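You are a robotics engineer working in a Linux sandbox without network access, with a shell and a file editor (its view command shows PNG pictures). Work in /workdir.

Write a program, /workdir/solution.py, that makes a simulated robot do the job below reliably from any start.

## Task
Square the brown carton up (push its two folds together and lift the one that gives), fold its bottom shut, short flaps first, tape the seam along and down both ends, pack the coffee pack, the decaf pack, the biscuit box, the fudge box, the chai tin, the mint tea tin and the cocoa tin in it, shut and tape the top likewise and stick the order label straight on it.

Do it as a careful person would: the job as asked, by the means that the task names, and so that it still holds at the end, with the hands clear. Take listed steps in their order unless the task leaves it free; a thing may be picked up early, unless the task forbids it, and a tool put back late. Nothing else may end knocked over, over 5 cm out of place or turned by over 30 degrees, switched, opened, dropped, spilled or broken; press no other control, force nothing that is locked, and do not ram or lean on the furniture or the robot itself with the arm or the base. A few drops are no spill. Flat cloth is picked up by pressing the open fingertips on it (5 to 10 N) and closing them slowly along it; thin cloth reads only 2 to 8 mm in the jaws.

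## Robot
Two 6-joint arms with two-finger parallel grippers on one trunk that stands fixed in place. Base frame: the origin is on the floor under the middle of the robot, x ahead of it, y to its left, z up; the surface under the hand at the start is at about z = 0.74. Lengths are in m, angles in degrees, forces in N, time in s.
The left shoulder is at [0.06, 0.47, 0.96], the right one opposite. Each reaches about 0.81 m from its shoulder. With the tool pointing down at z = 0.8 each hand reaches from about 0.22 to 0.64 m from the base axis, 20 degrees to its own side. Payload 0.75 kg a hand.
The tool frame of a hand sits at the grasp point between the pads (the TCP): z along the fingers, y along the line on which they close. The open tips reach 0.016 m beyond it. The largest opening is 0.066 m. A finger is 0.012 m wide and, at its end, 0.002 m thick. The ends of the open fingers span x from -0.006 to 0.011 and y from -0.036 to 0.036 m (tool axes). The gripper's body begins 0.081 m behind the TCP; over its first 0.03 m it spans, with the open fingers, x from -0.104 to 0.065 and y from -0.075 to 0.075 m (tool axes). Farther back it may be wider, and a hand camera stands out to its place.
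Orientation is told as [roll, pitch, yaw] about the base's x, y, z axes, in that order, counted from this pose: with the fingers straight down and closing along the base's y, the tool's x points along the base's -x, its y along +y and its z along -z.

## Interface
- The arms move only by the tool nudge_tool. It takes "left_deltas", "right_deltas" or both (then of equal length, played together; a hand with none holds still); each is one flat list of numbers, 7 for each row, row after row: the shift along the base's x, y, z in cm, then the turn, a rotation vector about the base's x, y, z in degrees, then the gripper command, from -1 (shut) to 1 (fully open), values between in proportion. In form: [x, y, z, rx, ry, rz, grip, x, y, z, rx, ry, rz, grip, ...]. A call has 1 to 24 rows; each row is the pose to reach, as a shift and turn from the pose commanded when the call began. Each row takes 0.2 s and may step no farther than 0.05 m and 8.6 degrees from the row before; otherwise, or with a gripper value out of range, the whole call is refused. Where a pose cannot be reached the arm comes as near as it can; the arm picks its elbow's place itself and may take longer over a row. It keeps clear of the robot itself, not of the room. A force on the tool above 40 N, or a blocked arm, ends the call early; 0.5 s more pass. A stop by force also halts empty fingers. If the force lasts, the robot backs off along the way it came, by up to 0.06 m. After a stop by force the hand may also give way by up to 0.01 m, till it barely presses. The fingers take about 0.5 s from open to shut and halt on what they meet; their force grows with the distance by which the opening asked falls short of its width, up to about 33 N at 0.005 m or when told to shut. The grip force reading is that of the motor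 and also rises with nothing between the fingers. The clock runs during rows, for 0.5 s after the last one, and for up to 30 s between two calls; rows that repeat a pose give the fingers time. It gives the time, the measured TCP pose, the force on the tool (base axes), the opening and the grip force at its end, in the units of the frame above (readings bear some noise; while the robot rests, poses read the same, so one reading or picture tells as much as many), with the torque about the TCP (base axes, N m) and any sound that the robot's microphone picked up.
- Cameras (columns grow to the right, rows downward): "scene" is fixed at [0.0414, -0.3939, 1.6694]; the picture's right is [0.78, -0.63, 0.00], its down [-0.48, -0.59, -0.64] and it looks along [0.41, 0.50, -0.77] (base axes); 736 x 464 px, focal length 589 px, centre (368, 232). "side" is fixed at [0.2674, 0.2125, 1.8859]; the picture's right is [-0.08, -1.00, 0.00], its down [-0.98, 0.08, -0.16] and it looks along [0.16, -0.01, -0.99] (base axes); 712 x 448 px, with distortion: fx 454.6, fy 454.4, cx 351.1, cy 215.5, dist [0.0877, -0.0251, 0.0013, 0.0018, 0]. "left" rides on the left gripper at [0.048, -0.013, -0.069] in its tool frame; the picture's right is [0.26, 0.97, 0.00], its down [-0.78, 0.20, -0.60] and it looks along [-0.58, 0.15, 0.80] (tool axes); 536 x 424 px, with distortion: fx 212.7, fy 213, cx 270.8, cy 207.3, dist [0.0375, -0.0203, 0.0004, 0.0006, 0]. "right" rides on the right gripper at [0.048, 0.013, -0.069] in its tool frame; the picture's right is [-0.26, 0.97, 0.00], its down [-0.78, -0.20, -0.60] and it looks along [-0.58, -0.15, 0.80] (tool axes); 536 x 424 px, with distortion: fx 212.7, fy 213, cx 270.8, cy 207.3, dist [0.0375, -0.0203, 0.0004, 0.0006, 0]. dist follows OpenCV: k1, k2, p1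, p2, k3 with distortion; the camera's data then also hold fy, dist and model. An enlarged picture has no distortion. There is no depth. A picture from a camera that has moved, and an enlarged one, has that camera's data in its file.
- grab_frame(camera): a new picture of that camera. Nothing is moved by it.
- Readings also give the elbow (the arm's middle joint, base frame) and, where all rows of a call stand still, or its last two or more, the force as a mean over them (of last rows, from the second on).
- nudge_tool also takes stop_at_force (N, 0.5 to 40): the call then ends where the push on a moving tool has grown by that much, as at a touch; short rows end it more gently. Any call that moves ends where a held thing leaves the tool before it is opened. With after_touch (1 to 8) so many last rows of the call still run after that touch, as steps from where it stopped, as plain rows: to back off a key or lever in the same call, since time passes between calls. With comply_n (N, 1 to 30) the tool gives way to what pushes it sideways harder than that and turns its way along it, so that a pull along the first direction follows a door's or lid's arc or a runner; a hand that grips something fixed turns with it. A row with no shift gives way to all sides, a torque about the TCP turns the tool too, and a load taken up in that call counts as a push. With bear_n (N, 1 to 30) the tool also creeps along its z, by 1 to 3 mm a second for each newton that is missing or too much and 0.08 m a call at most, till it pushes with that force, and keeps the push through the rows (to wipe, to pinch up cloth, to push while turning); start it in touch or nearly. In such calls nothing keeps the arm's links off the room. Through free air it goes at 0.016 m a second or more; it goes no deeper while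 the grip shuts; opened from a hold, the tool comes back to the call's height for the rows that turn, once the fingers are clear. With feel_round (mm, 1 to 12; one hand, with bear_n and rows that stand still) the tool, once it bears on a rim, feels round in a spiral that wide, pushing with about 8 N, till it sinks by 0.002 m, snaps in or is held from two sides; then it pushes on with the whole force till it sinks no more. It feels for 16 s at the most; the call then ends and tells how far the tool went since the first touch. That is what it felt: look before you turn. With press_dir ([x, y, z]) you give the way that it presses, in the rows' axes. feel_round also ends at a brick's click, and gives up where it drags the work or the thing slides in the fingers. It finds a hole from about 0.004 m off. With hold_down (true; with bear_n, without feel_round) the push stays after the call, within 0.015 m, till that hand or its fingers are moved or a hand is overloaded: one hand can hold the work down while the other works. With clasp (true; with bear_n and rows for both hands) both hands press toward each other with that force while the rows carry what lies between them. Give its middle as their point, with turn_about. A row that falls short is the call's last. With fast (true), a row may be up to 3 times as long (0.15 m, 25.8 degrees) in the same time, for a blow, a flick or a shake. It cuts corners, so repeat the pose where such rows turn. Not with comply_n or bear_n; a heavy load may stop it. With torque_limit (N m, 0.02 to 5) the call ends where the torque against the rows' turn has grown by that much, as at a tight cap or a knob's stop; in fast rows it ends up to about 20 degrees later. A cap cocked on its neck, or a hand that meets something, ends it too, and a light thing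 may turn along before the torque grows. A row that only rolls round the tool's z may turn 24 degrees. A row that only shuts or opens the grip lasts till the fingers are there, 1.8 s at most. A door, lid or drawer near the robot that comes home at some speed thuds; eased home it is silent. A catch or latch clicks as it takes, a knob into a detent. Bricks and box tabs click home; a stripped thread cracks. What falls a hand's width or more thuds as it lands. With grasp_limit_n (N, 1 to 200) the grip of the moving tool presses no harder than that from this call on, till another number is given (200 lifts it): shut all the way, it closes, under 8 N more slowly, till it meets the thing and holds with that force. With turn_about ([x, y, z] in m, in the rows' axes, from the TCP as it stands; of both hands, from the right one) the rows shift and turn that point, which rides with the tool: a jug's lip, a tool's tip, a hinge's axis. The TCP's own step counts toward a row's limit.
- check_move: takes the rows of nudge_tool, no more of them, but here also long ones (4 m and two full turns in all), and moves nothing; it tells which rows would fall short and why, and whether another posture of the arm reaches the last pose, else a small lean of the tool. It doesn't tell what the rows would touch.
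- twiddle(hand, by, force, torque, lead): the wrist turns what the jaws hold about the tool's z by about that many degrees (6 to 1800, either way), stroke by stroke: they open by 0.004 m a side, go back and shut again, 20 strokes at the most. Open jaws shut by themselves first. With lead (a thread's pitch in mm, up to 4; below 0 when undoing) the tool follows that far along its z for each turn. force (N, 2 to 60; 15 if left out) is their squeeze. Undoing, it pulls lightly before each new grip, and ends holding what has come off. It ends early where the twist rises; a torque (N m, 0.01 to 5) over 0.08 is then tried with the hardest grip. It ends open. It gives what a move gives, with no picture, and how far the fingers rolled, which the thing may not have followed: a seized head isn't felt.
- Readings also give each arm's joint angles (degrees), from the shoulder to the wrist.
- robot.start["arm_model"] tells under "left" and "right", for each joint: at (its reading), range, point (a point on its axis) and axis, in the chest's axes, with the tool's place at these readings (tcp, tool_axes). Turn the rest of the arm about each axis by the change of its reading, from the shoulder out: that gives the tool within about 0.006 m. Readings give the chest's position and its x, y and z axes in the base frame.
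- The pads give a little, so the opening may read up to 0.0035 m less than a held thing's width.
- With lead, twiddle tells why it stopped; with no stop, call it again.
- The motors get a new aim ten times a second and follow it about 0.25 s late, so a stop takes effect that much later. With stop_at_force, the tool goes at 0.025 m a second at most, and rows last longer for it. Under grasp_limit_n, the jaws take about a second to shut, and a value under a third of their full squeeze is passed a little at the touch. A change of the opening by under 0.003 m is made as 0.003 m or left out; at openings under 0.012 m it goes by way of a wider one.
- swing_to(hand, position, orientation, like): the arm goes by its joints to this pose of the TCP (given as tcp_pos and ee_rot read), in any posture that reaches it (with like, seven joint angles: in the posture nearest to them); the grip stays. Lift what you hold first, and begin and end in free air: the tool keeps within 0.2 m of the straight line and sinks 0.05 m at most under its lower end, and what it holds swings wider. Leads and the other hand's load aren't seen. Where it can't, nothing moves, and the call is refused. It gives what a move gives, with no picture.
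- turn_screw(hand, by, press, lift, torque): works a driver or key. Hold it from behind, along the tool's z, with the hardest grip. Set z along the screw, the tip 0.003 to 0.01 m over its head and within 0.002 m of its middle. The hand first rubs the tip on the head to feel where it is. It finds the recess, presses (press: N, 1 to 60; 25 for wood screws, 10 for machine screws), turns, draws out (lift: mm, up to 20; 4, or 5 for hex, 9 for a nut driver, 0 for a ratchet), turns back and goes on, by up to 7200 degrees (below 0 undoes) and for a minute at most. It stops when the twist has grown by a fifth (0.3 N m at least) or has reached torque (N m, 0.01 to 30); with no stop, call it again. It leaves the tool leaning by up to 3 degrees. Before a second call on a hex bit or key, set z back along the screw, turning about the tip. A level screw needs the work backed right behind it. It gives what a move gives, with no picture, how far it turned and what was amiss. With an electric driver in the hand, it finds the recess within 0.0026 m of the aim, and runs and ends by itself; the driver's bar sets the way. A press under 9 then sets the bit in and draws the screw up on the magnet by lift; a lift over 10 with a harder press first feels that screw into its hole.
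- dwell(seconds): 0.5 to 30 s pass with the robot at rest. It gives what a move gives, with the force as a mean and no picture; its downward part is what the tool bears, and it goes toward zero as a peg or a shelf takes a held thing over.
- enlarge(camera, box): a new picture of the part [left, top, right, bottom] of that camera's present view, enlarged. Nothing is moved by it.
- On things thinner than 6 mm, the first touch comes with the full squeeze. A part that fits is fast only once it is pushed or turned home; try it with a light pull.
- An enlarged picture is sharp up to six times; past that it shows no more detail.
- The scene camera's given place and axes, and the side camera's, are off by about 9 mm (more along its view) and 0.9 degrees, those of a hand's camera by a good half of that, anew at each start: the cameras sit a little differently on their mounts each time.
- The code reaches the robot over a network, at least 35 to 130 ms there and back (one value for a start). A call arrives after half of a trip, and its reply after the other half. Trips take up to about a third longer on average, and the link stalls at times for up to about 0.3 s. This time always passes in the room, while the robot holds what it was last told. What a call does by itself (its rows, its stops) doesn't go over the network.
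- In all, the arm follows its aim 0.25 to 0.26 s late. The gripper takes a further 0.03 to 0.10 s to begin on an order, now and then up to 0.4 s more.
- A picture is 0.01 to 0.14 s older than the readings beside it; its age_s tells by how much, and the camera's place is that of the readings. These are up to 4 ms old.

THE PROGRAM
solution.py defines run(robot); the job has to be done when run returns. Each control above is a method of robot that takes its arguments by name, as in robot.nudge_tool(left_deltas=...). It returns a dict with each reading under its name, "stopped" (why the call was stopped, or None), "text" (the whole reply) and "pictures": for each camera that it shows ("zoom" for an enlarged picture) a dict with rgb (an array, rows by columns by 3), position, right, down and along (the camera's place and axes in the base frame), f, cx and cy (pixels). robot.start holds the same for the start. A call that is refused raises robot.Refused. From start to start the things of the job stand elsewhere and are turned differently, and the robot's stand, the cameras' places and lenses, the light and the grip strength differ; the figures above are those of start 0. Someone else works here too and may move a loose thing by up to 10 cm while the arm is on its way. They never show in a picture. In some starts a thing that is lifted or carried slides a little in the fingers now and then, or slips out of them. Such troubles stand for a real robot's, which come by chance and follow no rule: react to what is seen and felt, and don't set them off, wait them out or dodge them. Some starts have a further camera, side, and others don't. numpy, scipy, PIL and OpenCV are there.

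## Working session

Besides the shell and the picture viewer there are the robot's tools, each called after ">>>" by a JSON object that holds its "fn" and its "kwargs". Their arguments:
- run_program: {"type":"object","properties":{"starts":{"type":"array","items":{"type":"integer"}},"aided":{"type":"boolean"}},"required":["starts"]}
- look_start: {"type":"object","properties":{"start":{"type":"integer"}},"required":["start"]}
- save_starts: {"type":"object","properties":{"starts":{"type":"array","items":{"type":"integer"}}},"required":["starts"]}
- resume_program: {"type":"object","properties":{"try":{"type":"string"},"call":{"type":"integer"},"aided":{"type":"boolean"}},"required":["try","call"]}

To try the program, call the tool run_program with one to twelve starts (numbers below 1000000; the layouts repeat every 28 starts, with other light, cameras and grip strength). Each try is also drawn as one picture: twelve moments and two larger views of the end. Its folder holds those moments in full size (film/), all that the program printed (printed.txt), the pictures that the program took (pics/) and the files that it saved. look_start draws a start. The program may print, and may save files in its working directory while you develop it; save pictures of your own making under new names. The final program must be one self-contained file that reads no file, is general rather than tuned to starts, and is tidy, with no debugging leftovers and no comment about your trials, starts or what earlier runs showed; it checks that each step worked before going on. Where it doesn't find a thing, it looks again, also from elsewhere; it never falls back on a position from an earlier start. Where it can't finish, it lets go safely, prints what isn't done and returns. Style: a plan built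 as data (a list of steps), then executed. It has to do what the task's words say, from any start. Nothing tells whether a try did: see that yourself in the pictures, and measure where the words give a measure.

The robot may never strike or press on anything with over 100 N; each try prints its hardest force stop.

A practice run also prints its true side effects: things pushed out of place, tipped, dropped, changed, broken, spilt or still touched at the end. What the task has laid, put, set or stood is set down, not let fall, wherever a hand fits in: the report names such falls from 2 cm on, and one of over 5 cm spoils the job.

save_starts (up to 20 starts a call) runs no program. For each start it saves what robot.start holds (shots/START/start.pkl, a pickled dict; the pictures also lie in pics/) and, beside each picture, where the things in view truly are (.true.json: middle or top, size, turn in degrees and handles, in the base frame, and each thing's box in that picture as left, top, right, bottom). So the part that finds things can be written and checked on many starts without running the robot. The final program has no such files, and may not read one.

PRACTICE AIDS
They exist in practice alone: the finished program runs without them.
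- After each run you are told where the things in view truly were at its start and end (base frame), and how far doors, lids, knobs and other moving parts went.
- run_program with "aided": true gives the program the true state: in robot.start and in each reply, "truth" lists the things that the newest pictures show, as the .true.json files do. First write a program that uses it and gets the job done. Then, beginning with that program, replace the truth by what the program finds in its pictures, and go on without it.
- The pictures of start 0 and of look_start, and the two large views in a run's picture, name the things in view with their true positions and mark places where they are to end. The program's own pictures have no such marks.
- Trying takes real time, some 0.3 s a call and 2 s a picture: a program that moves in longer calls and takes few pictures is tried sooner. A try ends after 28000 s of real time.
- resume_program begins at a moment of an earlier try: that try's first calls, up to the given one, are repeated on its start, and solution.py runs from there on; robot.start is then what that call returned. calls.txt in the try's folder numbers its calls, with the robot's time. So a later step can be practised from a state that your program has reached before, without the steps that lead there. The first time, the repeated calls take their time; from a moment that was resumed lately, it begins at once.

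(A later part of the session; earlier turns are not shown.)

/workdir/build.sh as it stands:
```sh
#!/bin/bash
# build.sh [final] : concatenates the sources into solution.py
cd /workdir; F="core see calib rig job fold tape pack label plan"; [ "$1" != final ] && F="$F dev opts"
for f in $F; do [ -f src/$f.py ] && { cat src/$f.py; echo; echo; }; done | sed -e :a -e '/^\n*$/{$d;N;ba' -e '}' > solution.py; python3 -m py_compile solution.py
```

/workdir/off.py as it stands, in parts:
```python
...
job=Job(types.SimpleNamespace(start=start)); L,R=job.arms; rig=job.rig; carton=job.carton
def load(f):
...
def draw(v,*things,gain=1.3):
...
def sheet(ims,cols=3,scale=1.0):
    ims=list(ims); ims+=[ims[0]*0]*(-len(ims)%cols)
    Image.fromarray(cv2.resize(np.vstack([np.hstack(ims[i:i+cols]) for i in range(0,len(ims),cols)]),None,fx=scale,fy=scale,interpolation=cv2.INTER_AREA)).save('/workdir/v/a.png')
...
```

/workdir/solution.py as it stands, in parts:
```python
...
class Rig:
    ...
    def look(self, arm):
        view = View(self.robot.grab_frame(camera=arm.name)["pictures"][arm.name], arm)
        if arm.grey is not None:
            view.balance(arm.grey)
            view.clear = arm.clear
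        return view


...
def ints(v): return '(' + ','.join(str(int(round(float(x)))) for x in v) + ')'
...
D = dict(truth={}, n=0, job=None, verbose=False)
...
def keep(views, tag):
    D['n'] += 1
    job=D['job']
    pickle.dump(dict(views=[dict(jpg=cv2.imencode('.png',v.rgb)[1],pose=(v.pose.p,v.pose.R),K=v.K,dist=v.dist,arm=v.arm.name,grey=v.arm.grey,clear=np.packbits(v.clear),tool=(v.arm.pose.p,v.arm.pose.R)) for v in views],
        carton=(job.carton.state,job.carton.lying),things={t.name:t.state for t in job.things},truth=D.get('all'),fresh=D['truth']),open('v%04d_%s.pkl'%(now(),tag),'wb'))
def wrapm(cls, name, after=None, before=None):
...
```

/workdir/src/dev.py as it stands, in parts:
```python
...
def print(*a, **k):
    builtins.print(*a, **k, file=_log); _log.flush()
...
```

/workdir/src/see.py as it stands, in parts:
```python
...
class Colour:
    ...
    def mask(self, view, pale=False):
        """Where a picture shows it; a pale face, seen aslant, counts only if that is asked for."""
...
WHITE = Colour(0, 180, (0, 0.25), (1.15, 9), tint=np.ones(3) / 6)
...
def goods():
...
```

```bash
cd /workdir; cat src/dev.py off.py uv.py lg.sh brief.sh; ls runs | tail -12
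```

```text
# ================================================================ DEV
import time, pickle, builtins, os, glob, traceback
from PIL import Image
np.set_printoptions(precision=4, suppress=True, linewidth=200)
_log = open('log.txt', 'w')
def print(*a, **k):
    builtins.print(*a, **k, file=_log); _log.flush()
def ints(v): return '(' + ','.join(str(int(round(float(x)))) for x in v) + ')'
class Quit(Exception): pass
D = dict(truth={}, n=0, job=None, verbose=False)
def now(): return D['job'].rig.reply.get('time', -1)
def st(tag='', who='lr'):
    s = '   %s t=%.1f' % (tag, now())
    for a in D['job'].arms:
        if a.name[0] in who: s += ' | %s p%s e%s r%.1f F%s o%.1f' % (a.name[0], ints(1000*a.pose.p), ints(1000*(a.pose.p - a.aim.p)), a.pose.gap(a.aim)[1], ints(a.force), 1000*a.opening)
    print(s)
class Spy:
    def __init__(self, robot): self.robot, self.start, self.Refused = robot, robot.start, robot.Refused
    def __getattr__(self, k): return getattr(self.robot, k)
    def grab_frame(self, camera):
        r = self.robot.grab_frame(camera=camera); D['truth'] = {t['name']: t for t in r.get('truth') or []}; D.setdefault('all', {}).update(D['truth']); D['shot'] = r
        return r
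def snap(cam='scene', name=None, at=None, size=0.45):
    robot = D['job'].rig.robot; r = robot.grab_frame(cam); p = r['pictures'][cam]
    if at is not None:
        v = View(p); c = v.project(at)[0]; h = size / 2 * v.K[0, 0] / norm(v.pose.p - at); H, W = v.rgb.shape[:2]
        p = robot.enlarge(camera=cam, box=[int(b) for b in (max(0, c[0] - h * 1.5), max(0, c[1] - h), min(W, c[0] + h * 1.5), min(H, c[1] + h))])['pictures']['zoom']
    Image.fromarray(p['rgb']).save('%s.png' % (name or 's%04d' % now()))
def true_box(T=None):
    from scipy.optimize import least_squares
    T={k.replace('brown carton ',''):t for k,t in (T or D['truth']).items() if 'pivot' in t}
    if len(T)<2: return None
    phi=[t['now'] if k!='back wall' else 180-t['now'] for k,t in T.items() if 'wall' in k]
    def model(phi):
        c,s=math.cos(math.radians(phi)),math.sin(math.radians(phi)); u=vec(-c,s,0); n=vec(s,c,0); m={}
        for e,sg in (('bottom',-1),('top',1)):
            m['front %s flap'%e]=(-0.085*u+vec(0,-0.00175,0.051*sg),-sg*X); m['back %s flap'%e]=(0.085*u+vec(0,0.00175,0.051*sg),sg*X)
            m['right %s flap'%e]=(-0.12*X-0.00175*n+0.047*sg*Z,sg*u); m['left %s flap'%e]=(0.12*X+0.00175*n+0.047*sg*Z,-sg*u)
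        m['right wall']=(-0.12*X-0.085*u,-Z); m['back wall']=(-0.12*X+0.085*u,-Z); m['left wall']=(0.12*X+0.085*u,-Z)
        return m
    def res(x):
        P=Pose(x[:3],from_turn(x[3:6])); m=model(x[6])
        return np.concatenate([np.r_[P@m[k][0]-t['pivot'],0.05*(P.R@m[k][1]-t['axis'])] for k,t in T.items()]+[[(x[6]-p)*0.01 for p in phi],[(x[6]-90)*1e-5]])
    best=None
    for r in ([70,70,70],[0,0,0],[170,0,0],[0,170,0],[0,0,170],[120,120,0]):
        b=least_squares(res,np.r_[0.45,0,0.85,r,90]); best=b if best is None or b.cost<best.cost else best
        if best.cost<1e-5: break
    x=best.x
    return Pose(x[:3],from_turn(x[3:6])),x[6],{k.replace(' bottom flap','B').replace(' top flap','T'):round(t['now']) for k,t in T.items() if 'flap' in k}
def box_line(T=None):
    c=D['job'].carton; b=true_box(T); s='est %s y%.0f sh%.0f U%s'%(ints(1000*c.pose.p),c.state[2],c.state[3],ints(c.state[8:]))
    if b:
        B,phi,fl=b; hd=lambda P: math.degrees(math.atan2(P.R[1,0],P.R[0,0]))
        s+=' | err%s %.1f up%s phi%.0f '%(ints(1000*(c.pose.p-B.p)),wrap(hd(c.pose)-hd(B),180),ints(10*B.R[:,2]),phi)+' '.join(sorted('%s%s=%d'%(k[0],k[-1],v) for k,v in fl.items() if abs(v)>2))
    return s
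def thing_line(t):
    tr=next((v for k,v in D.get('all',{}).items() if k.endswith(t.name)),None)
    if t.pose is None: return t.name[:4]+' none'
    return '%s%s'%(t.name[:4],ints([*(1000*(t.state[:2]-tr['centre'][:2])),wrap(t.state[2]-tr['yaw'],t.period)])+('T%d'%tr['tilt'] if tr.get('tilt',0)>3 else '') if tr else '?')
def keep(views, tag):
    D['n'] += 1
    job=D['job']
    pickle.dump(dict(views=[dict(jpg=cv2.imencode('.png',v.rgb)[1],pose=(v.pose.p,v.pose.R),K=v.K,dist=v.dist,arm=v.arm.name,grey=v.arm.grey,clear=np.packbits(v.clear),tool=(v.arm.pose.p,v.arm.pose.R)) for v in views],
        carton=(job.carton.state,job.carton.lying),things={t.name:t.state for t in job.things},truth=D.get('all'),fresh=D['truth']),open('v%04d_%s.pkl'%(now(),tag),'wb'))
def wrapm(cls, name, after=None, before=None):
    if not hasattr(cls,name): return
    f=getattr(cls,name)
    def g(self,*a,**k):
        if before: before(self,*a,**k)
        r=f(self,*a,**k)
        if after: after(self,r,*a,**k)
        return r
    g.__name__=name; setattr(cls,name,g)
_refine,_match=refine,match
def refine(views,thing,*a,**k):
    r=_refine(views,thing,*a,**k); D['q']=r; D['views']=views; return r
def match(views,thing,*a,**k):
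    before=thing.state; r=_match(views,thing,*a,**k); D['m']=r; D['views']=views; D['moved']=thing.state-before; return r
_look=Rig.look
def _look2(self,arm):
    v=_look(self,arm); D.setdefault('recent',[]).append(D['truth']); return v
Rig.look=_look2
def merged(n):
    T={}
    for t in D['recent'][-n:]: T.update(t)
    return T
wrapm(Eyes,'watch',lambda j,r,*a:(print('   watch t=%.0f m%.2f q%.2f n%d'%(now(),D['m'],D['q'],len(r)),box_line(merged(len(a) or 2))),keep(r,'watch')))
def _conf(j,r,t,views):
    if t is j.carton:
        if not r or D['verbose']: print('   confirm',r,'m%.2f'%D['m'],ints(D['moved'][:3]*vec(1000,1000,1)),box_line(merged(len(views))))
    else: print('   confirm',r,'q%.2f'%D['q'],thing_line(t))
    keep(views,'confirm')
wrapm(Eyes,'confirm',_conf)
wrapm(Eyes,'pick_out',lambda j,r,t,v,a:(print('   pick_out',r,'q%.2f'%D.get('q',0),thing_line(t)),len(v)<5 and keep(v,'pick')))
wrapm(Eyes,'survey',lambda j,r:print('   ',*[thing_line(t) for t in j.things],box_line(D['all'])))
def gun_line(job):
    t=D['truth'].get('red tape gun'); h=job.held; h.arrange(h.state); P=h.pose@Pose((0,0,0.029))
    return 'gun %s %s '%(ints(1000*h.state[:3]),np.round(h.state[3:],1))+(t and 'err %s yaw %.1f tilt %.1f'%(ints(1000*job.carton.top.R.T@(P.p-t['centre'])),wrap(math.degrees(math.atan2(P.R[1,0],P.R[0,0]))-t['yaw']),math.degrees(math.acos(P.R[2,2]))-t['tilt']) or '')
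wrapm(Taper,'tape',lambda j,r,*a:D.update(taping=0),lambda j,*a:D.update(taping=1))
def _cg(j,r):
    q=_refine(D['views'],j.held,(0.01,0.001,0.005,1.5,8,2)); print('   check t=%.0f q%.2f'%(now(),q),gun_line(j)); keep(D['views'],'gun')
wrapm(Taper,'check_gun',_cg)
def roller_line(j):
    R,T=j.right,j.carton.top; P=T.inv()@R.pose@R.in_hand
    return 'roller %s tilt %.1f skew %.1f pitch %.0f F%s load %.1f o%.1f left %s'%(ints(1000*(P@j.gun.contact)),math.degrees(P.R[2,2]),math.degrees(P.R[0,2]),math.degrees(math.asin(-P.R[2,0])),ints(T.R.T@R.felt()),norm(R.load),1000*R.opening,ints(1000*(j.left.pose.p-j.left.aim.p)))
_take = Rig.take
def _take2(self, reply):
    extra = [l for l in reply['text'].split('\n') if not l.startswith(('time:', 'left_', 'right_', 'chest')) and 'joints allow' not in l and 'stops so far' not in l and l!='heard: rip']
    if extra: print('  >> t=%.1f' % reply.get('time', -1), ' / '.join(extra)[:170])
    _take(self, reply)
    if D['verbose']>1: st()
    if D['verbose'] and D.get('taping'): print('     t=%.1f'%now(),roller_line(D['job']),'rip' if 'rip' in reply['text'] else '')
Rig.take = _take2
def flat(v):
    return ('Pose',v.p,v.R) if isinstance(v,Pose) else v
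def unflat(v):
    return Pose(v[1],v[2]) if isinstance(v,tuple) and len(v)==3 and isinstance(v[0],str) and v[0]=='Pose' else v
def plain(o): return {k:flat(v) for k,v in vars(o).items() if isinstance(v,(Pose,np.ndarray,int,float,bool,str,type(None),np.floating,np.bool_))}
def save(job,where):
    d=dict(where=where,job=plain(job),arms=[plain(a) for a in job.arms],things=[plain(t) for t in job.things],carton=plain(job.carton),truth=D.get('all'),held=job.held.state if job.right.holds is job.gun else None,holds=[a.holds and a.holds.name for a in job.arms])
    pickle.dump(d,open('/workdir/states/%s_%07.1f.pkl'%(os.getpid(),now()),'wb'))
def restore(job):
    t=job.rig.robot.start['time']; best=None
    if t<1: return (0,0)
    for f in sorted(glob.glob('/workdir/states/*.pkl'),key=os.path.getmtime):
        dt=t-float(f.split('_')[-1][:-4])
        if -25<dt<25:
            d=pickle.load(open(f,'rb')); e=sum(np.abs(s['joints']-a.joints).sum() for s,a in zip(d['arms'],job.arms))+0.02*abs(dt)
            if best is None or e<=best[0]+0.01: best=(e,d)
    print('resume',best and (round(best[0],2),best[1]['where']))
    d=best[1]; D['all']=d['truth'] or {}
    for o,s in zip([job,job.carton,*job.arms,*job.things],[d['job'],d['carton'],*d['arms'],*d['things']]): vars(o).update({k:unflat(v) for k,v in s.items() if o not in job.things or k in ('state','pose','on_table')})
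    job.carton.arrange(job.carton.state)
    for a in job.arms: a.read(job.rig.reply)
    for a,n in zip(job.arms,d.get('holds',[None,None])): a.carry(n and next(t for t in job.things if t.name==n),a.in_hand)
    if job.gun_home is None: job.gun_home=job.gun.state
    if d.get('held') is not None: job.held=HeldGun(job.gun,job.right); job.held.arrange(d['held'])
    return d['where']
def good_line(job,t):
    tr=D['truth'].get(t.name); T=job.carton.top; b=true_box(); T=T.shifted(b[0].p-job.carton.pose.p) if b else T
    return tr and 'at%s yaw %d tilt %d'%(ints(1000*(T.inv()@vec(*tr['centre']))),wrap(tr['yaw']-job.carton.state[2],t.period),tr['tilt'])
_search=search
def search(*a):
    D['search']=r=_search(*a); D['views']=a[0]; return r
wrapm(Packer,'sees_inside',lambda j,r,t:(print('   inside',r,'fit %.2f'%D['search'][1],good_line(j,t)),keep(D['views'],'packed')))
wrapm(Packer,'nudge',lambda j,r,t:print('   turned t=%.0f'%now(),ints(t.state*vec(1000,1000,1))),lambda j,t:print('   turn',t.name,ints(t.state*vec(1000,1000,1))))
wrapm(Packer,'lift',lambda j,a,t,c:print('   lifted %s t=%.0f %s g%s z%s o%.1f'%(t.name,now(),a.name,ints(1000*a.in_hand.inv().p),ints(100*a.in_hand.inv().R[:,2]),1000*a.opening)))
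wrapm(Packer,'spare_place',lambda j,r,a,b:print('   spare place',a.holds.name,ints(a.holds.state*vec(1000,1000,1))))
wrapm(Eyes,'set_down',lambda j,r,a,*b,**k:st('set down',a.name[0]))
_share=taped_share
def taped_share(views,*a):
    r=_share(views,*a); print('   taped share %.2f'%r); keep(views,'tape'); return r
def label_line(job):
    tr=D['truth'].get('order label'); return tr and 'label at%s yaw %.1f tilt %d'%(ints(1000*(job.carton.top.inv()@vec(*tr['centre']))),wrap(tr['yaw']+90-job.carton.state[2],180),tr['tilt'])
wrapm(Labeller,'is_labelled',lambda j,r:print('   labelled',r,label_line(j),box_line()))
_play=Rig.play
def _play2(self,rows,touching=(),**o):
    n=D.get('trace')
    if not n or not touching or not D.get('trace_on',lambda:True)(): return _play(self,rows,touching,**o)
    for k in range(0,len(next(iter(rows.values()))),n):
        _play(self,{a:r[k:k+n] for a,r in rows.items()},touching,**o); self.robot.grab_frame('scene'); b=true_box()
        s='   t=%.1f'%now()
        for a in touching: s+=' %s tip%s e%s F%s'%(a.name[0],ints(1000*(a.pose@vec(0.0025,0,0.016))),ints(1000*(a.pose.p-a.aim.p)),ints(a.felt()))
        print(s,b and 'box%s x%s phi%.0f %s'%(ints(1000*b[0].p),ints(100*b[0].R[:,0]),b[1],' '.join('%s%s=%d'%(k[0],k[-1],v) for k,v in b[2].items() if abs(v)>2)))
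        if D.get('snaps'): snap('scene',None,D['job'].carton.pose.p,0.4)
Rig.play=_play2
def _push_line(self,r,*a,**k):
    if D.get('tips') and D['step']==D['tips']: print('     t=%.1f'%now(),*['%s%s F%s'%(a.name[0],ints(1000*(a.pose@vec(0.0025,-0.033*(a.opening>0.03),0.016))),ints(a.felt())) for a in self.arms],'%.1f'%(1000*norm(self.left.pose@vec(0.0025,0,0.016)-self.right.pose@vec(0.0025,-0.033,0.016))))
wrapm(Rig,'follow',_push_line)
wrapm(Job,'recover',lambda j,r:(D.update(recovered=True),print('   recovered t=%.0f'%now())))
def run(robot):
    job=D['job']=Job(Spy(robot)); first=restore(job); t0=time.time(); first=globals().get('FIRST') or first
    def failed(e):
        st('FAILED'); snap('scene',None,job.carton.pose.p if job.carton.pose else vec(0.4,0,0.8),0.6); job.carton.pose and print('   ',box_line())
        if 'views' in D: keep(D['views'],'fail')
        D['fails']=D.get('fails',0)+1
        if D['fails']>MOST_FAILS: print('quit:',e); raise Quit()
    def logged(i,j,step,check=False):
        def f(job,*a):
            if D.get('skip',0)>j and not check: return
            D['skip']=0; D['step']=(i,j)
            if STOP and (i,j)>=STOP: save(job,(i,j)); print('STEP %d.%d stop t=%.1f'%(i,j,now())); snap('scene','end',job.carton.pose.p); raise Quit()
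            save(job,(i,j))
            if not check: print('STEP %d.%d %s %s t=%.1f'%(i,j,step.__name__,a[0] if a else '',now()))
            try: r=step(job,*a)
            except Failed as e: failed(e); raise
            if check and not r:
                print('STEP %d.%d check false t=%.1f'%(i,j,now()))
                if not D.get('recovered'): failed('check')
            D['recovered']=False
            return r
        return f
    try:
        D['skip']=first[1]
        if 'experiment' in globals(): return experiment(job)
        for i,(name,steps,check) in enumerate(PLAN):
            own=lambda j,s,c=False:(logged(i,j,getattr(Job,s[0].__name__),c),*s[1:])
            if i>=first[0] and not do_stage(job,name,[own(j,s) for j,s in enumerate(steps)],own(len(steps),check,True)): print('NOT DONE',name); job.let_go(); break
        else:
            print('ALL DONE t=%.0f real %.0f'%(now(),time.time()-t0)); save(job,(len(PLAN),0)); snap('scene','end',job.carton.pose.p)
    except Quit: pass
    except Exception: print(traceback.format_exc())
_play5=Rig.play
def _play6(self,rows,touching=(),**o):
    name=D.get('good'); job=D['job']; a=next(iter(rows))
    if not name or len(rows)>1 or not any(norm((r[0].p-job.carton.pose.p)[:2])<0.12 and r[0].p[2]<0.95 for r in rows[a]): return _play5(self,rows,touching,**o)
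    for k in range(0,len(rows[a]),2):
        _play5(self,{a:rows[a][k:k+2]},touching or [a],**o); self.robot.grab_frame(a.name); T=job.carton.top.inv()
        print('   t=%.1f tcp%s e%s o%.0f F%s'%(now(),ints(1000*(T@a.pose.p)),ints(1000*T.R@(a.pose.p-a.aim.p)),1000*a.opening,ints(T.R@a.felt())),good_line(job,job.goods[name]))
Rig.play=_play6
import sys,pickle,json,glob,os,types,time
exec(''.join(open(f'/workdir/src/{n}.py').read()+'\n' for n in 'core see calib rig job fold tape pack label plan'.split() if os.path.exists(f'/workdir/src/{n}.py')))
from PIL import Image
np.set_printoptions(precision=4, suppress=True, linewidth=200)
def ints(v): return '(' + ','.join(str(int(round(float(x)))) for x in v) + ')'
start=pickle.load(open('/workdir/shots/0/start.pkl','rb'))
job=Job(types.SimpleNamespace(start=start)); L,R=job.arms; rig=job.rig; carton=job.carton
def load(f):
    d=pickle.load(open(f,'rb')); V=[]
    for s in d['views']:
        v=View.__new__(View); v.rgb=cv2.imdecode(s['jpg'],1); v.pose=Pose(*s['pose']); v.K,v.dist=s['K'],s['dist']; v.size=np.array(v.rgb.shape[1::-1]); v.masks={}
        v.clear=np.unpackbits(s['clear'])[:v.size.prod()].reshape(v.size[::-1])>0; v.balance(s['grey']); v.arm=L if s['arm']=='left' else R; v.hand=Pose(*s['tool']); V.append(v)
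    carton.lying=d['carton'][1]
    if d['carton'][0] is not None: carton.arrange(d['carton'][0])
    for t in job.things:
        if d['things'][t.name] is not None and len(d['things'][t.name])==3: t.arrange(d['things'][t.name])
    return V,d
def draw(v,*things,gain=1.3):
    im=np.clip(v.rgb*float(gain),0,255).astype(np.uint8)
    for t in things:
        for p in t.pieces:
            for _,E in p.parts:
                for a,b,*_ in E:
                    P=p.pose@np.linspace(a,b,6)
                    if ((v.pose.inv()@P)[:,2]>0.01).all(): cv2.polylines(im,[np.int32((v.project(P)-0.5)*16)],False,(0,255,255),1,cv2.LINE_AA,4)
    return im
def sheet(ims,cols=3,scale=1.0):
    ims=list(ims); ims+=[ims[0]*0]*(-len(ims)%cols)
    Image.fromarray(cv2.resize(np.vstack([np.hstack(ims[i:i+cols]) for i in range(0,len(ims),cols)]),None,fx=scale,fy=scale,interpolation=cv2.INTER_AREA)).save('/workdir/v/a.png')
def why(arm,pose):
    (q,_),span=arm.postures(pose); hull=pose@HAND_HULL
    v={'lo%d'%np.argmin(q-JOINT_RANGE[:,0]):(q-JOINT_RANGE[:,0]).min(),'hi%d'%np.argmin(JOINT_RANGE[:,1]-q):(JOINT_RANGE[:,1]-q).min(),'sing':q[4]-8,'span':(UPPER_ARM+FOREARM-0.003-span)/0.003,'beam':np.maximum(hull[:,0]-BEAM_FRONT,hull[:,2]-BEAM_TOP).min()/0.003}
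    k=min(v,key=v.get); return '%s:%d'%(k,v[k])
from off import *
ims=[]
for pat in sys.argv[2:]:
  for f in sorted(glob.glob('runs/%s*/%s*.pkl'%(sys.argv[1],pat))):
    V,d=load(f); print(f,len(V))
    ims+=[draw(v,carton) for v in V]
sheet(ims,3 if len(ims)>4 else 2,0.9 if len(ims)>4 else 1.1)
#!/bin/bash
# lg.sh RUNDIR from to : log lines of one run between two times
cd /workdir; python3 - runs/$1 ${2:-0} ${3:-99999} <<'PY'
import sys,re
R=sys.argv[1]; a,b=map(float,sys.argv[2:4]); t=0
calls=[(int(l.split()[0]),float(l.split()[1])) for l in open(R+'/calls.txt') if l[0].isdigit()]
for l in open(R+'/log.txt'):
    l=l.rstrip(); m=re.search(r't=([\d.]+)',l)
    if m: t=float(m[1])
    if l.startswith('STEP') and m: l+=' call %d'%min(calls,key=lambda c:abs(c[1]-t))[0]
    if a<=t<=b: print(l[:230])
PY
#!/bin/bash
# brief.sh n : condensed logs
[ ${1:-1} -gt 12 ] && { echo "n is a COUNT of last runs"; exit; }
cd /workdir; date; ./logs.sh ${1:-1} 'confirm True|pick_out True|check t=|set down|lifted|watch t=|STEP \d+\.\d (watch|shift|survey|make_room)|STEP (7|8|9|1[0-3])\.2 pack|taped share (1|0.9)|inside True|tape\(' | python3 -c "
import sys,re
out='';
for l in sys.stdin:
    l=l.rstrip(); m=re.match(r'STEP (\d+\.\d) (\w+).* t=(\d+).* call (\d+)',l)
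    if m and m[2]!='check': out+=' %s:%s@%s#%s'%(m[1],m[2][:6],m[3],m[4]); continue
    if out: print(out); out=''
    print(l[:230])
print(out)"
168_start10
169_start10
170_start33
171_start12
172_start33
173_start33
174_start28
174_start29
174_start30
174_start31
174_start34
174_start38
```

```bash
cd /workdir; ./lg.sh 174_start28 435 490; cat > /tmp/a.py <<'EOF'
from off import *
ims=[]
for f in sorted(glob.glob('runs/174_start28/v04[5-8]*.pkl')):
    V,d=load(f); t=job.goods['biscuit box']; tr=[v for k,v in d['truth'].items() if k=='biscuit box']
    print(f,len(V),t.state,tr and (tr[0]['centre'],tr[0]['yaw']), 'biscuit box' in d['fresh'])
    if len(V)==1: ims.append(draw(V[0],t))
sheet(ims[:9],3,0.8)
EOF
./py /tmp/a.py
```

```text
STEP 9.0 watch  t=437.9 call 286
   watch t=443 m0.98 q0.90 n4 est (387,-50,793) y-55 sh86 U(-2,-1,1,2) | err(-6,-1,1) -0.3 up(0,0,10) phi88
STEP 9.1 shift -55 t=442.8 call 291
STEP 9.2 pack biscuit box t=442.8 call 291
   confirm True q0.90 bisc(-6,1,0)
   pick_out False q0.00 bisc(-1,-54,1)
   confirm False q0.00 bisc(-1,-54,1)
   pick_out False q0.00 bisc(2,-90,1)
   pick_out False q0.00 bisc(2,-90,1)
   pick_out False q0.00 bisc(2,-90,1)
   pick_out True q0.90 bisc(-6,1,2)
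   confirm True q0.90 bisc(-7,1,0)
   confirm True q0.91 bisc(-7,1,0)
   lifted biscuit box t=490 left g(2,0,28) z(0,0,-100) o43.2
runs/174_start28/v0451_confirm.pkl 1 [  0.6116   0.3156 -50.1078] ([0.618, 0.315, 0.755], -50.0) True
runs/174_start28/v0452_confirm.pkl 1 [  0.6116   0.3156 -50.1078] ([0.613, 0.37, 0.755], -51.0) True
runs/174_start28/v0452_pick.pkl 1 [  0.6116   0.3156 -50.1078] ([0.613, 0.37, 0.755], -51.0) True
runs/174_start28/v0454_pick.pkl 1 [  0.6116   0.3156 -50.1078] ([0.61, 0.406, 0.755], -51.0) True
runs/174_start28/v0457_pick.pkl 1 [  0.6116   0.3156 -50.1078] ([0.61, 0.406, 0.755], -51.0) True
runs/174_start28/v0459_pick.pkl 1 [  0.6116   0.3156 -50.1078] ([0.61, 0.406, 0.755], -51.0) True
runs/174_start28/v0483_confirm.pkl 1 [  0.603    0.4067 -50.9262] ([0.61, 0.406, 0.755], -51.0) True
runs/174_start28/v0484_confirm.pkl 1 [  0.6031   0.4066 -50.9658] ([0.61, 0.406, 0.755], -51.0) True
```

View /workdir/v/a.png

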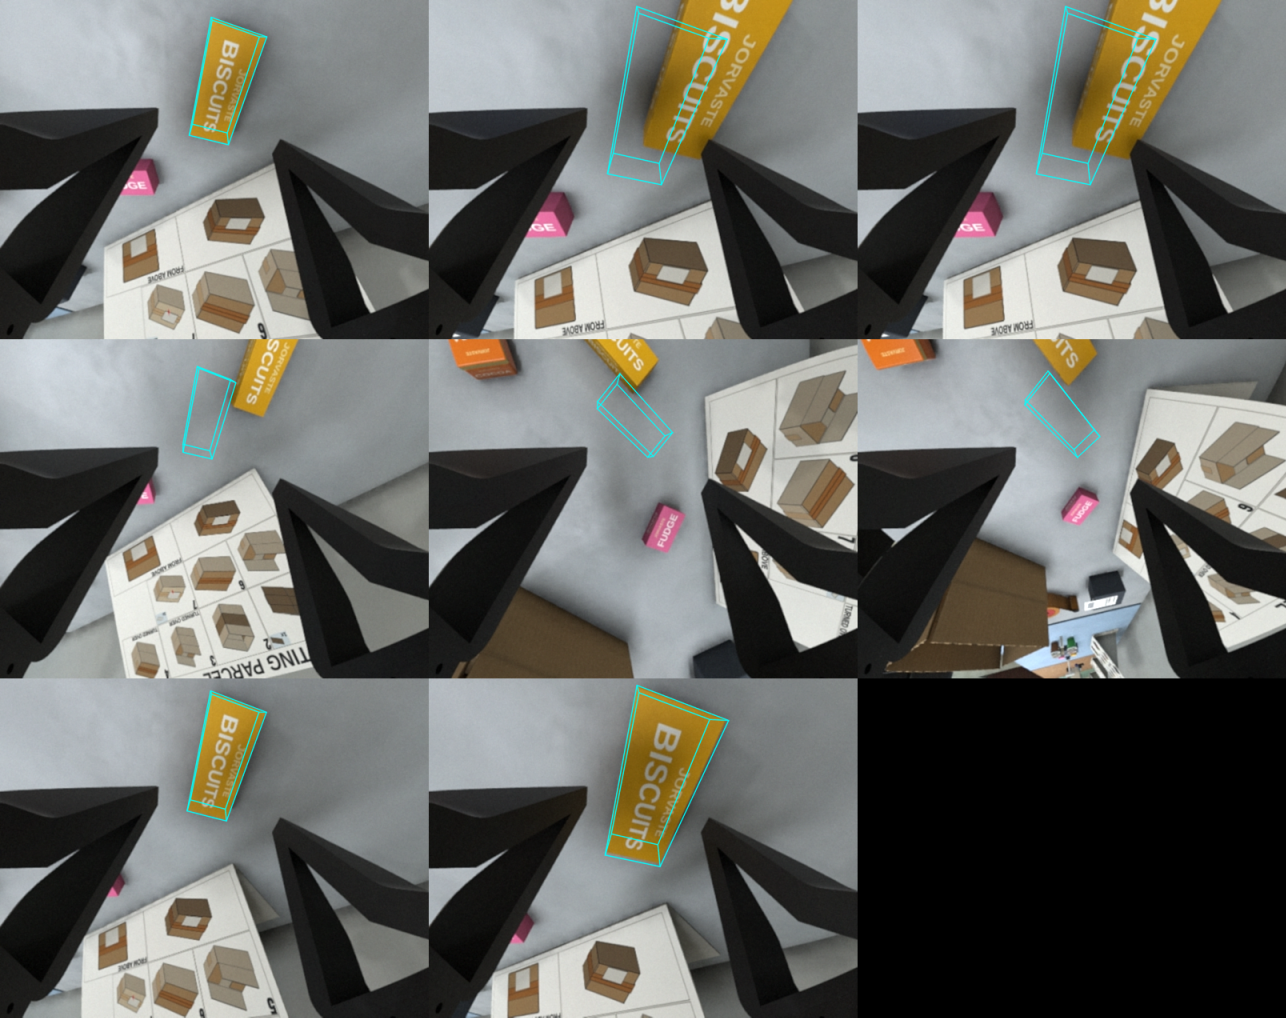

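```bash
cd /workdir; ./lg.sh 174_start34 900 2000 | tail -32; grep -n -A12 '^627 ' runs/174_start34/calls.txt | cut -c1-220
```

```text
STEP 16.4 put_gun  t=901.9 call 607
   check t=914 q0.86 gun (-1,-1,-1) [-0.1  9.8  0.6] err (-7,-2,3) yaw 1.2 tilt 0.1
   set down t=919.1 | r p(456,-501,768) e(-3,0,-3) r0.9 F(-3,0,2) o51.7
   confirm True q0.88 tape(-6,1,1)
   watch t=928 m0.97 q0.90 n4 est (390,-54,793) y-22 sh88 U(88,88,84,89) | err(-10,-1,1) -0.3 up(0,0,10) phi88 bT=90 fT=90 lT=90 rT=90
   taped share 1.00
   taped share 1.00
   taped share 1.00
STEP 17.0 take_label  t=938.4 call 627
   confirm True q0.85 orde(-4,0,89)
  >> t=950.6 stopped in row 2 (right hand): the force on the tool passed its limit at 40 N (the readings are from after the stop); the commanded pose is now the measured one
   FAILED t=950.6 | l p(323,202,1072) e(0,0,0) r0.0 F(-2,1,-2) o66.0 | r p(697,-417,840) e(0,0,0) r0.0 F(5,-1,3) o0.0
    est (390,-54,793) y-22 sh88 U(88,88,84,89) | err(-10,-1,1) -0.4 up(0,0,10) phi88 fT=90 lT=90
stick the label on: stopped in row 2 (right hand): the force on the tool passed its limit at 40 N (the readings are from after the stop); the commanded pose is now the measured one
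   watch t=963 m0.97 q0.89 n4 est (389,-53,793) y-22 sh88 U(85,86,84,88) | err(-10,0,1) -0.3 up(0,0,10) phi88 bT=90 fT=90 lT=90 rT=90
   recovered t=963
   pick_out False q0.89 orde none
   labelled False label at(473,-208,-29) yaw 18.9 tilt 0 est (389,-53,793) y-22 sh88 U(85,86,84,88) | err(-10,0,1) -0.3 up(0,0,10) phi88 bT=90 fT=90 lT=90 rT=90
STEP 17.2 check false t=964.8 call 651
STEP 17.0 take_label  t=964.8 call 651
   confirm True q0.86 orde(-4,-1,90)
   confirm True q0.86 orde(-4,0,90)
STEP 17.1 stick_label  t=981.0 call 665
   pick_out True q0.93 orde(-11,-1,90)
   labelled True label at(6,-41,1) yaw -0.1 tilt 0 est (389,-53,793) y-22 sh88 U(85,86,84,88) | err(-10,0,1) -0.3 up(0,0,10) phi88 bT=90 fT=90 lT=90 rT=90
ALL DONE t=1013 real 1178
627:627 938.4 s nudge_tool
628-628 938.4 s grab_frame
629-629 939.5 s nudge_tool
630-630 943.3 s nudge_tool
631-631 944.1 s nudge_tool
632-632 944.8 s nudge_tool
633-633 945.6 s nudge_tool
634-634 945.7 s grab_frame
635-635 947.5 s nudge_tool
636-636 948.2 s nudge_tool
637-637 949.8 s nudge_tool
638-638 950.6 s nudge_tool
639-639 950.7 s grab_frame
```

```bash
cd /workdir; cat > src/opts.py <<'EOF'
STOP=None; MOST_FAILS=3; D["verbose"]=2
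def _tl(j,r):
    keep([j.rig.look(j.right)],'inhand'); print('   joints',ints(j.right.joints), 'in hand', ints(1000*j.right.in_hand.p), np.round(j.right.in_hand.R,2).tolist())
wrapm(Labeller,'take_label',_tl)
EOF
./build.sh; tail -5 solution.py
```

```text
STOP=None; MOST_FAILS=3; D["verbose"]=2
def _tl(j,r):
    keep([j.rig.look(j.right)],'inhand'); print('   joints',ints(j.right.joints), 'in hand', ints(1000*j.right.in_hand.p), np.round(j.right.in_hand.R,2).tolist())
wrapm(Labeller,'take_label',_tl)
```

>>> {"fn": "resume_program", "kwargs": {"try": "174_start34", "call": 628, "aided": true}}

```text
start 34: the program ran to its end; ended at 988 s after 35 calls; force stops 0; side effects: none; picture: runs/175_start34/film.png
truly, at the start (base frame, m): brown carton middle [0.5, -0.035, 0.742], turned -90.0 degrees; coffee pack middle [0.401, 0.21, 0.757], turned 21.0 degrees; brown carton inside top [0.455, -0.035, 0.828], turned -90.0 degrees; decaf pack middle [0.561, 0.382, 0.757], turned -132.0 degrees; biscuit box middle [0.56, 0.18, 0.755], turned -88.0 degrees; fudge box middle [0.663, 0.158, 0.754], turned 84.0 degrees; chai tin middle [0.681, 0.352, 0.758], turned -111.0 degrees; mint tea tin middle [0.443, 0.369, 0.758], turned 122.0 degrees; cocoa tin middle [0.357, 0.319, 0.758], turned 59.0 degrees; order label middle [0.745, -0.42, 0.815], turned -90.0 degrees; brown carton front bottom flap middle [0.406, -0.035, 0.742], turned to 0.0 degrees (shut 90.0, open 0.0); brown carton left bottom flap middle [0.41, 0.0, 0.749], turned to 0.0 degrees (shut 90.0, open 0.0); brown carton back bottom flap middle [0.406, -0.205, 0.752], turned to 0.0 degrees (shut 90.0, open 0.0); brown carton left wall middle [0.5, 0.0, 0.749], turned to 2.0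 degrees (shut 90.0, open 0.0); brown carton back wall middle [0.5, -0.205, 0.752], turned to 178.0 degrees (shut 90.0, open 0.0); brown carton left top flap middle [0.59, 0.0, 0.749], turned to 0.0 degrees (shut 90.0, open 0.0)
truly, at the end (base frame, m): brown carton middle [0.43, 0.028, 0.792], turned -22.0 degrees; coffee pack middle [0.377, 0.021, 0.764], turned -22.0 degrees; brown carton inside top [0.398, -0.052, 0.748], turned -22.0 degrees; decaf pack middle [0.474, -0.017, 0.764], turned 158.0 degrees; biscuit box middle [0.329, -0.088, 0.762], turned -27.0 degrees; fudge box middle [0.432, -0.132, 0.761], turned 158.0 degrees; chai tin middle [0.455, -0.078, 0.765], turned -112.0 degrees; mint tea tin middle [0.407, -0.055, 0.761], turned 69.0 degrees; cocoa tin middle [0.357, -0.037, 0.765], turned 70.0 degrees; order label middle [0.379, -0.093, 0.845], turned -112.0 degrees; brown carton back top flap middle [0.386, -0.095, 0.843], turned to 90.2 degrees (shut 90.0, open 0.0); brown carton front top flap middle [0.414, -0.012, 0.843], turned to 90.2 degrees (shut 90.0, open 0.0); brown carton right top flap middle [0.473, -0.083, 0.839], turned to 90.0 degrees (shut 90.0, open 0.0); brown carton left top flap middle [0.327, -0.023, 0.839], turned to 90.0 degrees (shut 90.0, open 0.0); brown carton back wall middle [0.37, -0.135, 0.792], turned to 91.6 degrees (shut 90.0, open 0.0); brown carton left wall middle [0.287, -0.008, 0.792], turned to 88.4 degrees (shut 90.0, open 0.0)
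truly, parts that move: brown carton front bottom flap turns from 90 (shut) to 0 (open) degrees: 0 at the start, 0 to 90.4 on the way, 90 at the end; brown carton left bottom flap turns from 90 (shut) to 0 (open) degrees: 0 at the start, 0 to 154.4 on the way, 89.7 at the end; brown carton back bottom flap turns from 90 (shut) to 0 (open) degrees: 0 at the start, -0.4 to 90.4 on the way, 90 at the end; brown carton left wall turns from 90 (shut) to 0 (open) degrees: 2 at the start, 2 to 135 on the way, 88.4 at the end; brown carton back wall turns from 90 (shut) to 0 (open) degrees: 178 at the start, 45 to 178 on the way, 91.6 at the end; brown carton left top flap turns from 90 (shut) to 0 (open) degrees: 0 at the start, 0 to 129.5 on the way, 90 at the end; brown carton front top flap turns from 90 (shut) to 0 (open) degrees: 0 at the start, 0 to 90.3 on the way, 90.2 at the end; brown carton back top flap turns from 90 (shut) to 0 (open) degrees: 0 at the start, -1.4 to 90.3 on the way, 90.2 at the end
```

```bash
cd /workdir; head -22 runs/175_start34/log.txt | cut -c1-200; cat > /tmp/a.py <<'EOF'
from off import *
ims=[]
for f in sorted(glob.glob('runs/175_start34/v*inhand.pkl')):
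    V,d=load(f); ims+= [draw(V[0]), np.dstack([WHITE.mask(V[0])*255]*3).astype(np.uint8)]
sheet(ims,2,1)
EOF
./py /tmp/a.py
```

```text
resume (np.float64(0.1), (17, 0))
STEP 17.0 take_label  t=938.4
    t=939.5 | l p(323,201,1074) e(-1,1,1) r0.7 F(0,1,0) o66.0 | r p(216,-14,933) e(1,-1,0) r1.3 F(-1,8,-1) o65.8
    t=943.4 | l p(323,201,1073) e(-1,1,0) r0.6 F(-1,1,1) o66.0 | r p(613,-415,896) e(-1,-1,6) r2.1 F(3,1,1) o65.8
    t=944.2 | l p(323,201,1073) e(-1,1,0) r0.6 F(0,0,1) o66.0 | r p(613,-411,886) e(0,4,-4) r0.9 F(1,0,3) o65.8
    t=944.9 | l p(323,201,1073) e(-1,1,0) r0.6 F(-1,1,2) o66.0 | r p(613,-415,886) e(0,-1,-4) r0.3 F(6,2,-3) o65.8
    t=945.7 | l p(323,201,1073) e(-1,1,0) r0.6 F(0,0,2) o66.0 | r p(613,-415,889) e(-1,0,-1) r0.3 F(5,2,-5) o65.8
   confirm True q0.85 orde(-5,0,90)
    t=947.6 | l p(323,201,1073) e(-1,1,-1) r0.6 F(0,2,0) o66.0 | r p(651,-415,830) e(-2,0,2) r0.4 F(-6,-1,4) o29.7
    t=948.5 | l p(323,201,1072) e(-1,1,-1) r0.6 F(0,0,0) o66.0 | r p(653,-415,827) e(0,-1,-1) r0.3 F(-5,-2,2) o29.7
    t=949.3 | l p(323,201,1073) e(-1,1,-1) r0.6 F(-1,0,1) o66.0 | r p(654,-414,828) e(1,1,0) r0.3 F(2,1,0) o29.7
    t=950.7 | l p(323,201,1073) e(-1,1,-1) r0.6 F(0,0,0) o66.0 | r p(688,-416,827) e(-1,-1,-1) r0.2 F(-7,-1,3) o29.7
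    t=951.5 | l p(323,201,1072) e(-1,1,-1) r0.6 F(-1,1,1) o66.0 | r p(689,-416,828) e(0,-1,0) r0.1 F(-6,-2,3) o29.7
    t=953.1 | l p(323,201,1072) e(-1,1,-1) r0.6 F(-1,1,1) o66.0 | r p(694,-415,840) e(0,0,0) r0.5 F(-4,-2,-2) o0.0
    t=957.0 | l p(323,201,1072) e(-1,1,-1) r0.6 F(-1,0,0) o66.0 | r p(605,-412,944) e(2,2,-1) r0.2 F(7,1,-3) o0.0
   joints (14,19,101,-56,23,-28) in hand (-12,43,101) [[-0.13, -0.98, 0.12], [-0.67, 0.0, -0.74], [0.73, -0.17, -0.66]]
STEP 17.1 stick_label  t=957.0
    t=961.5 | l p(323,201,1072) e(-1,1,-1) r0.6 F(-1,1,0) o66.0 | r p(356,-78,982) e(2,2,2) r1.3 F(-3,-9,-1) o0.0
   confirm True m0.97 (-2,2,2) est (390,-54,793) y-22 sh88 U(88,88,84,89) | err(-10,-1,1) -0.3 up(0,0,10) phi88 bT=90 fT=90 lT=90 rT=90
    t=962.7 | l p(323,201,1072) e(-1,1,-1) r0.6 F(0,1,-1) o66.0 | r p(356,-82,950) e(1,-1,2) r0.6 F(0,0,2) o0.0
    t=963.4 | l p(323,201,1072) e(-1,1,-1) r0.6 F(0,0,0) o66.0 | r p(355,-81,947) e(0,-1,0) r0.4 F(0,0,2) o0.0
    t=965.8 | l p(323,201,1072) e(-1,1,-2) r0.6 F(0,1,1) o66.0 | r p(333,-72,878) e(1,-1,1) r0.4 F(1,1,2) o0.0
```

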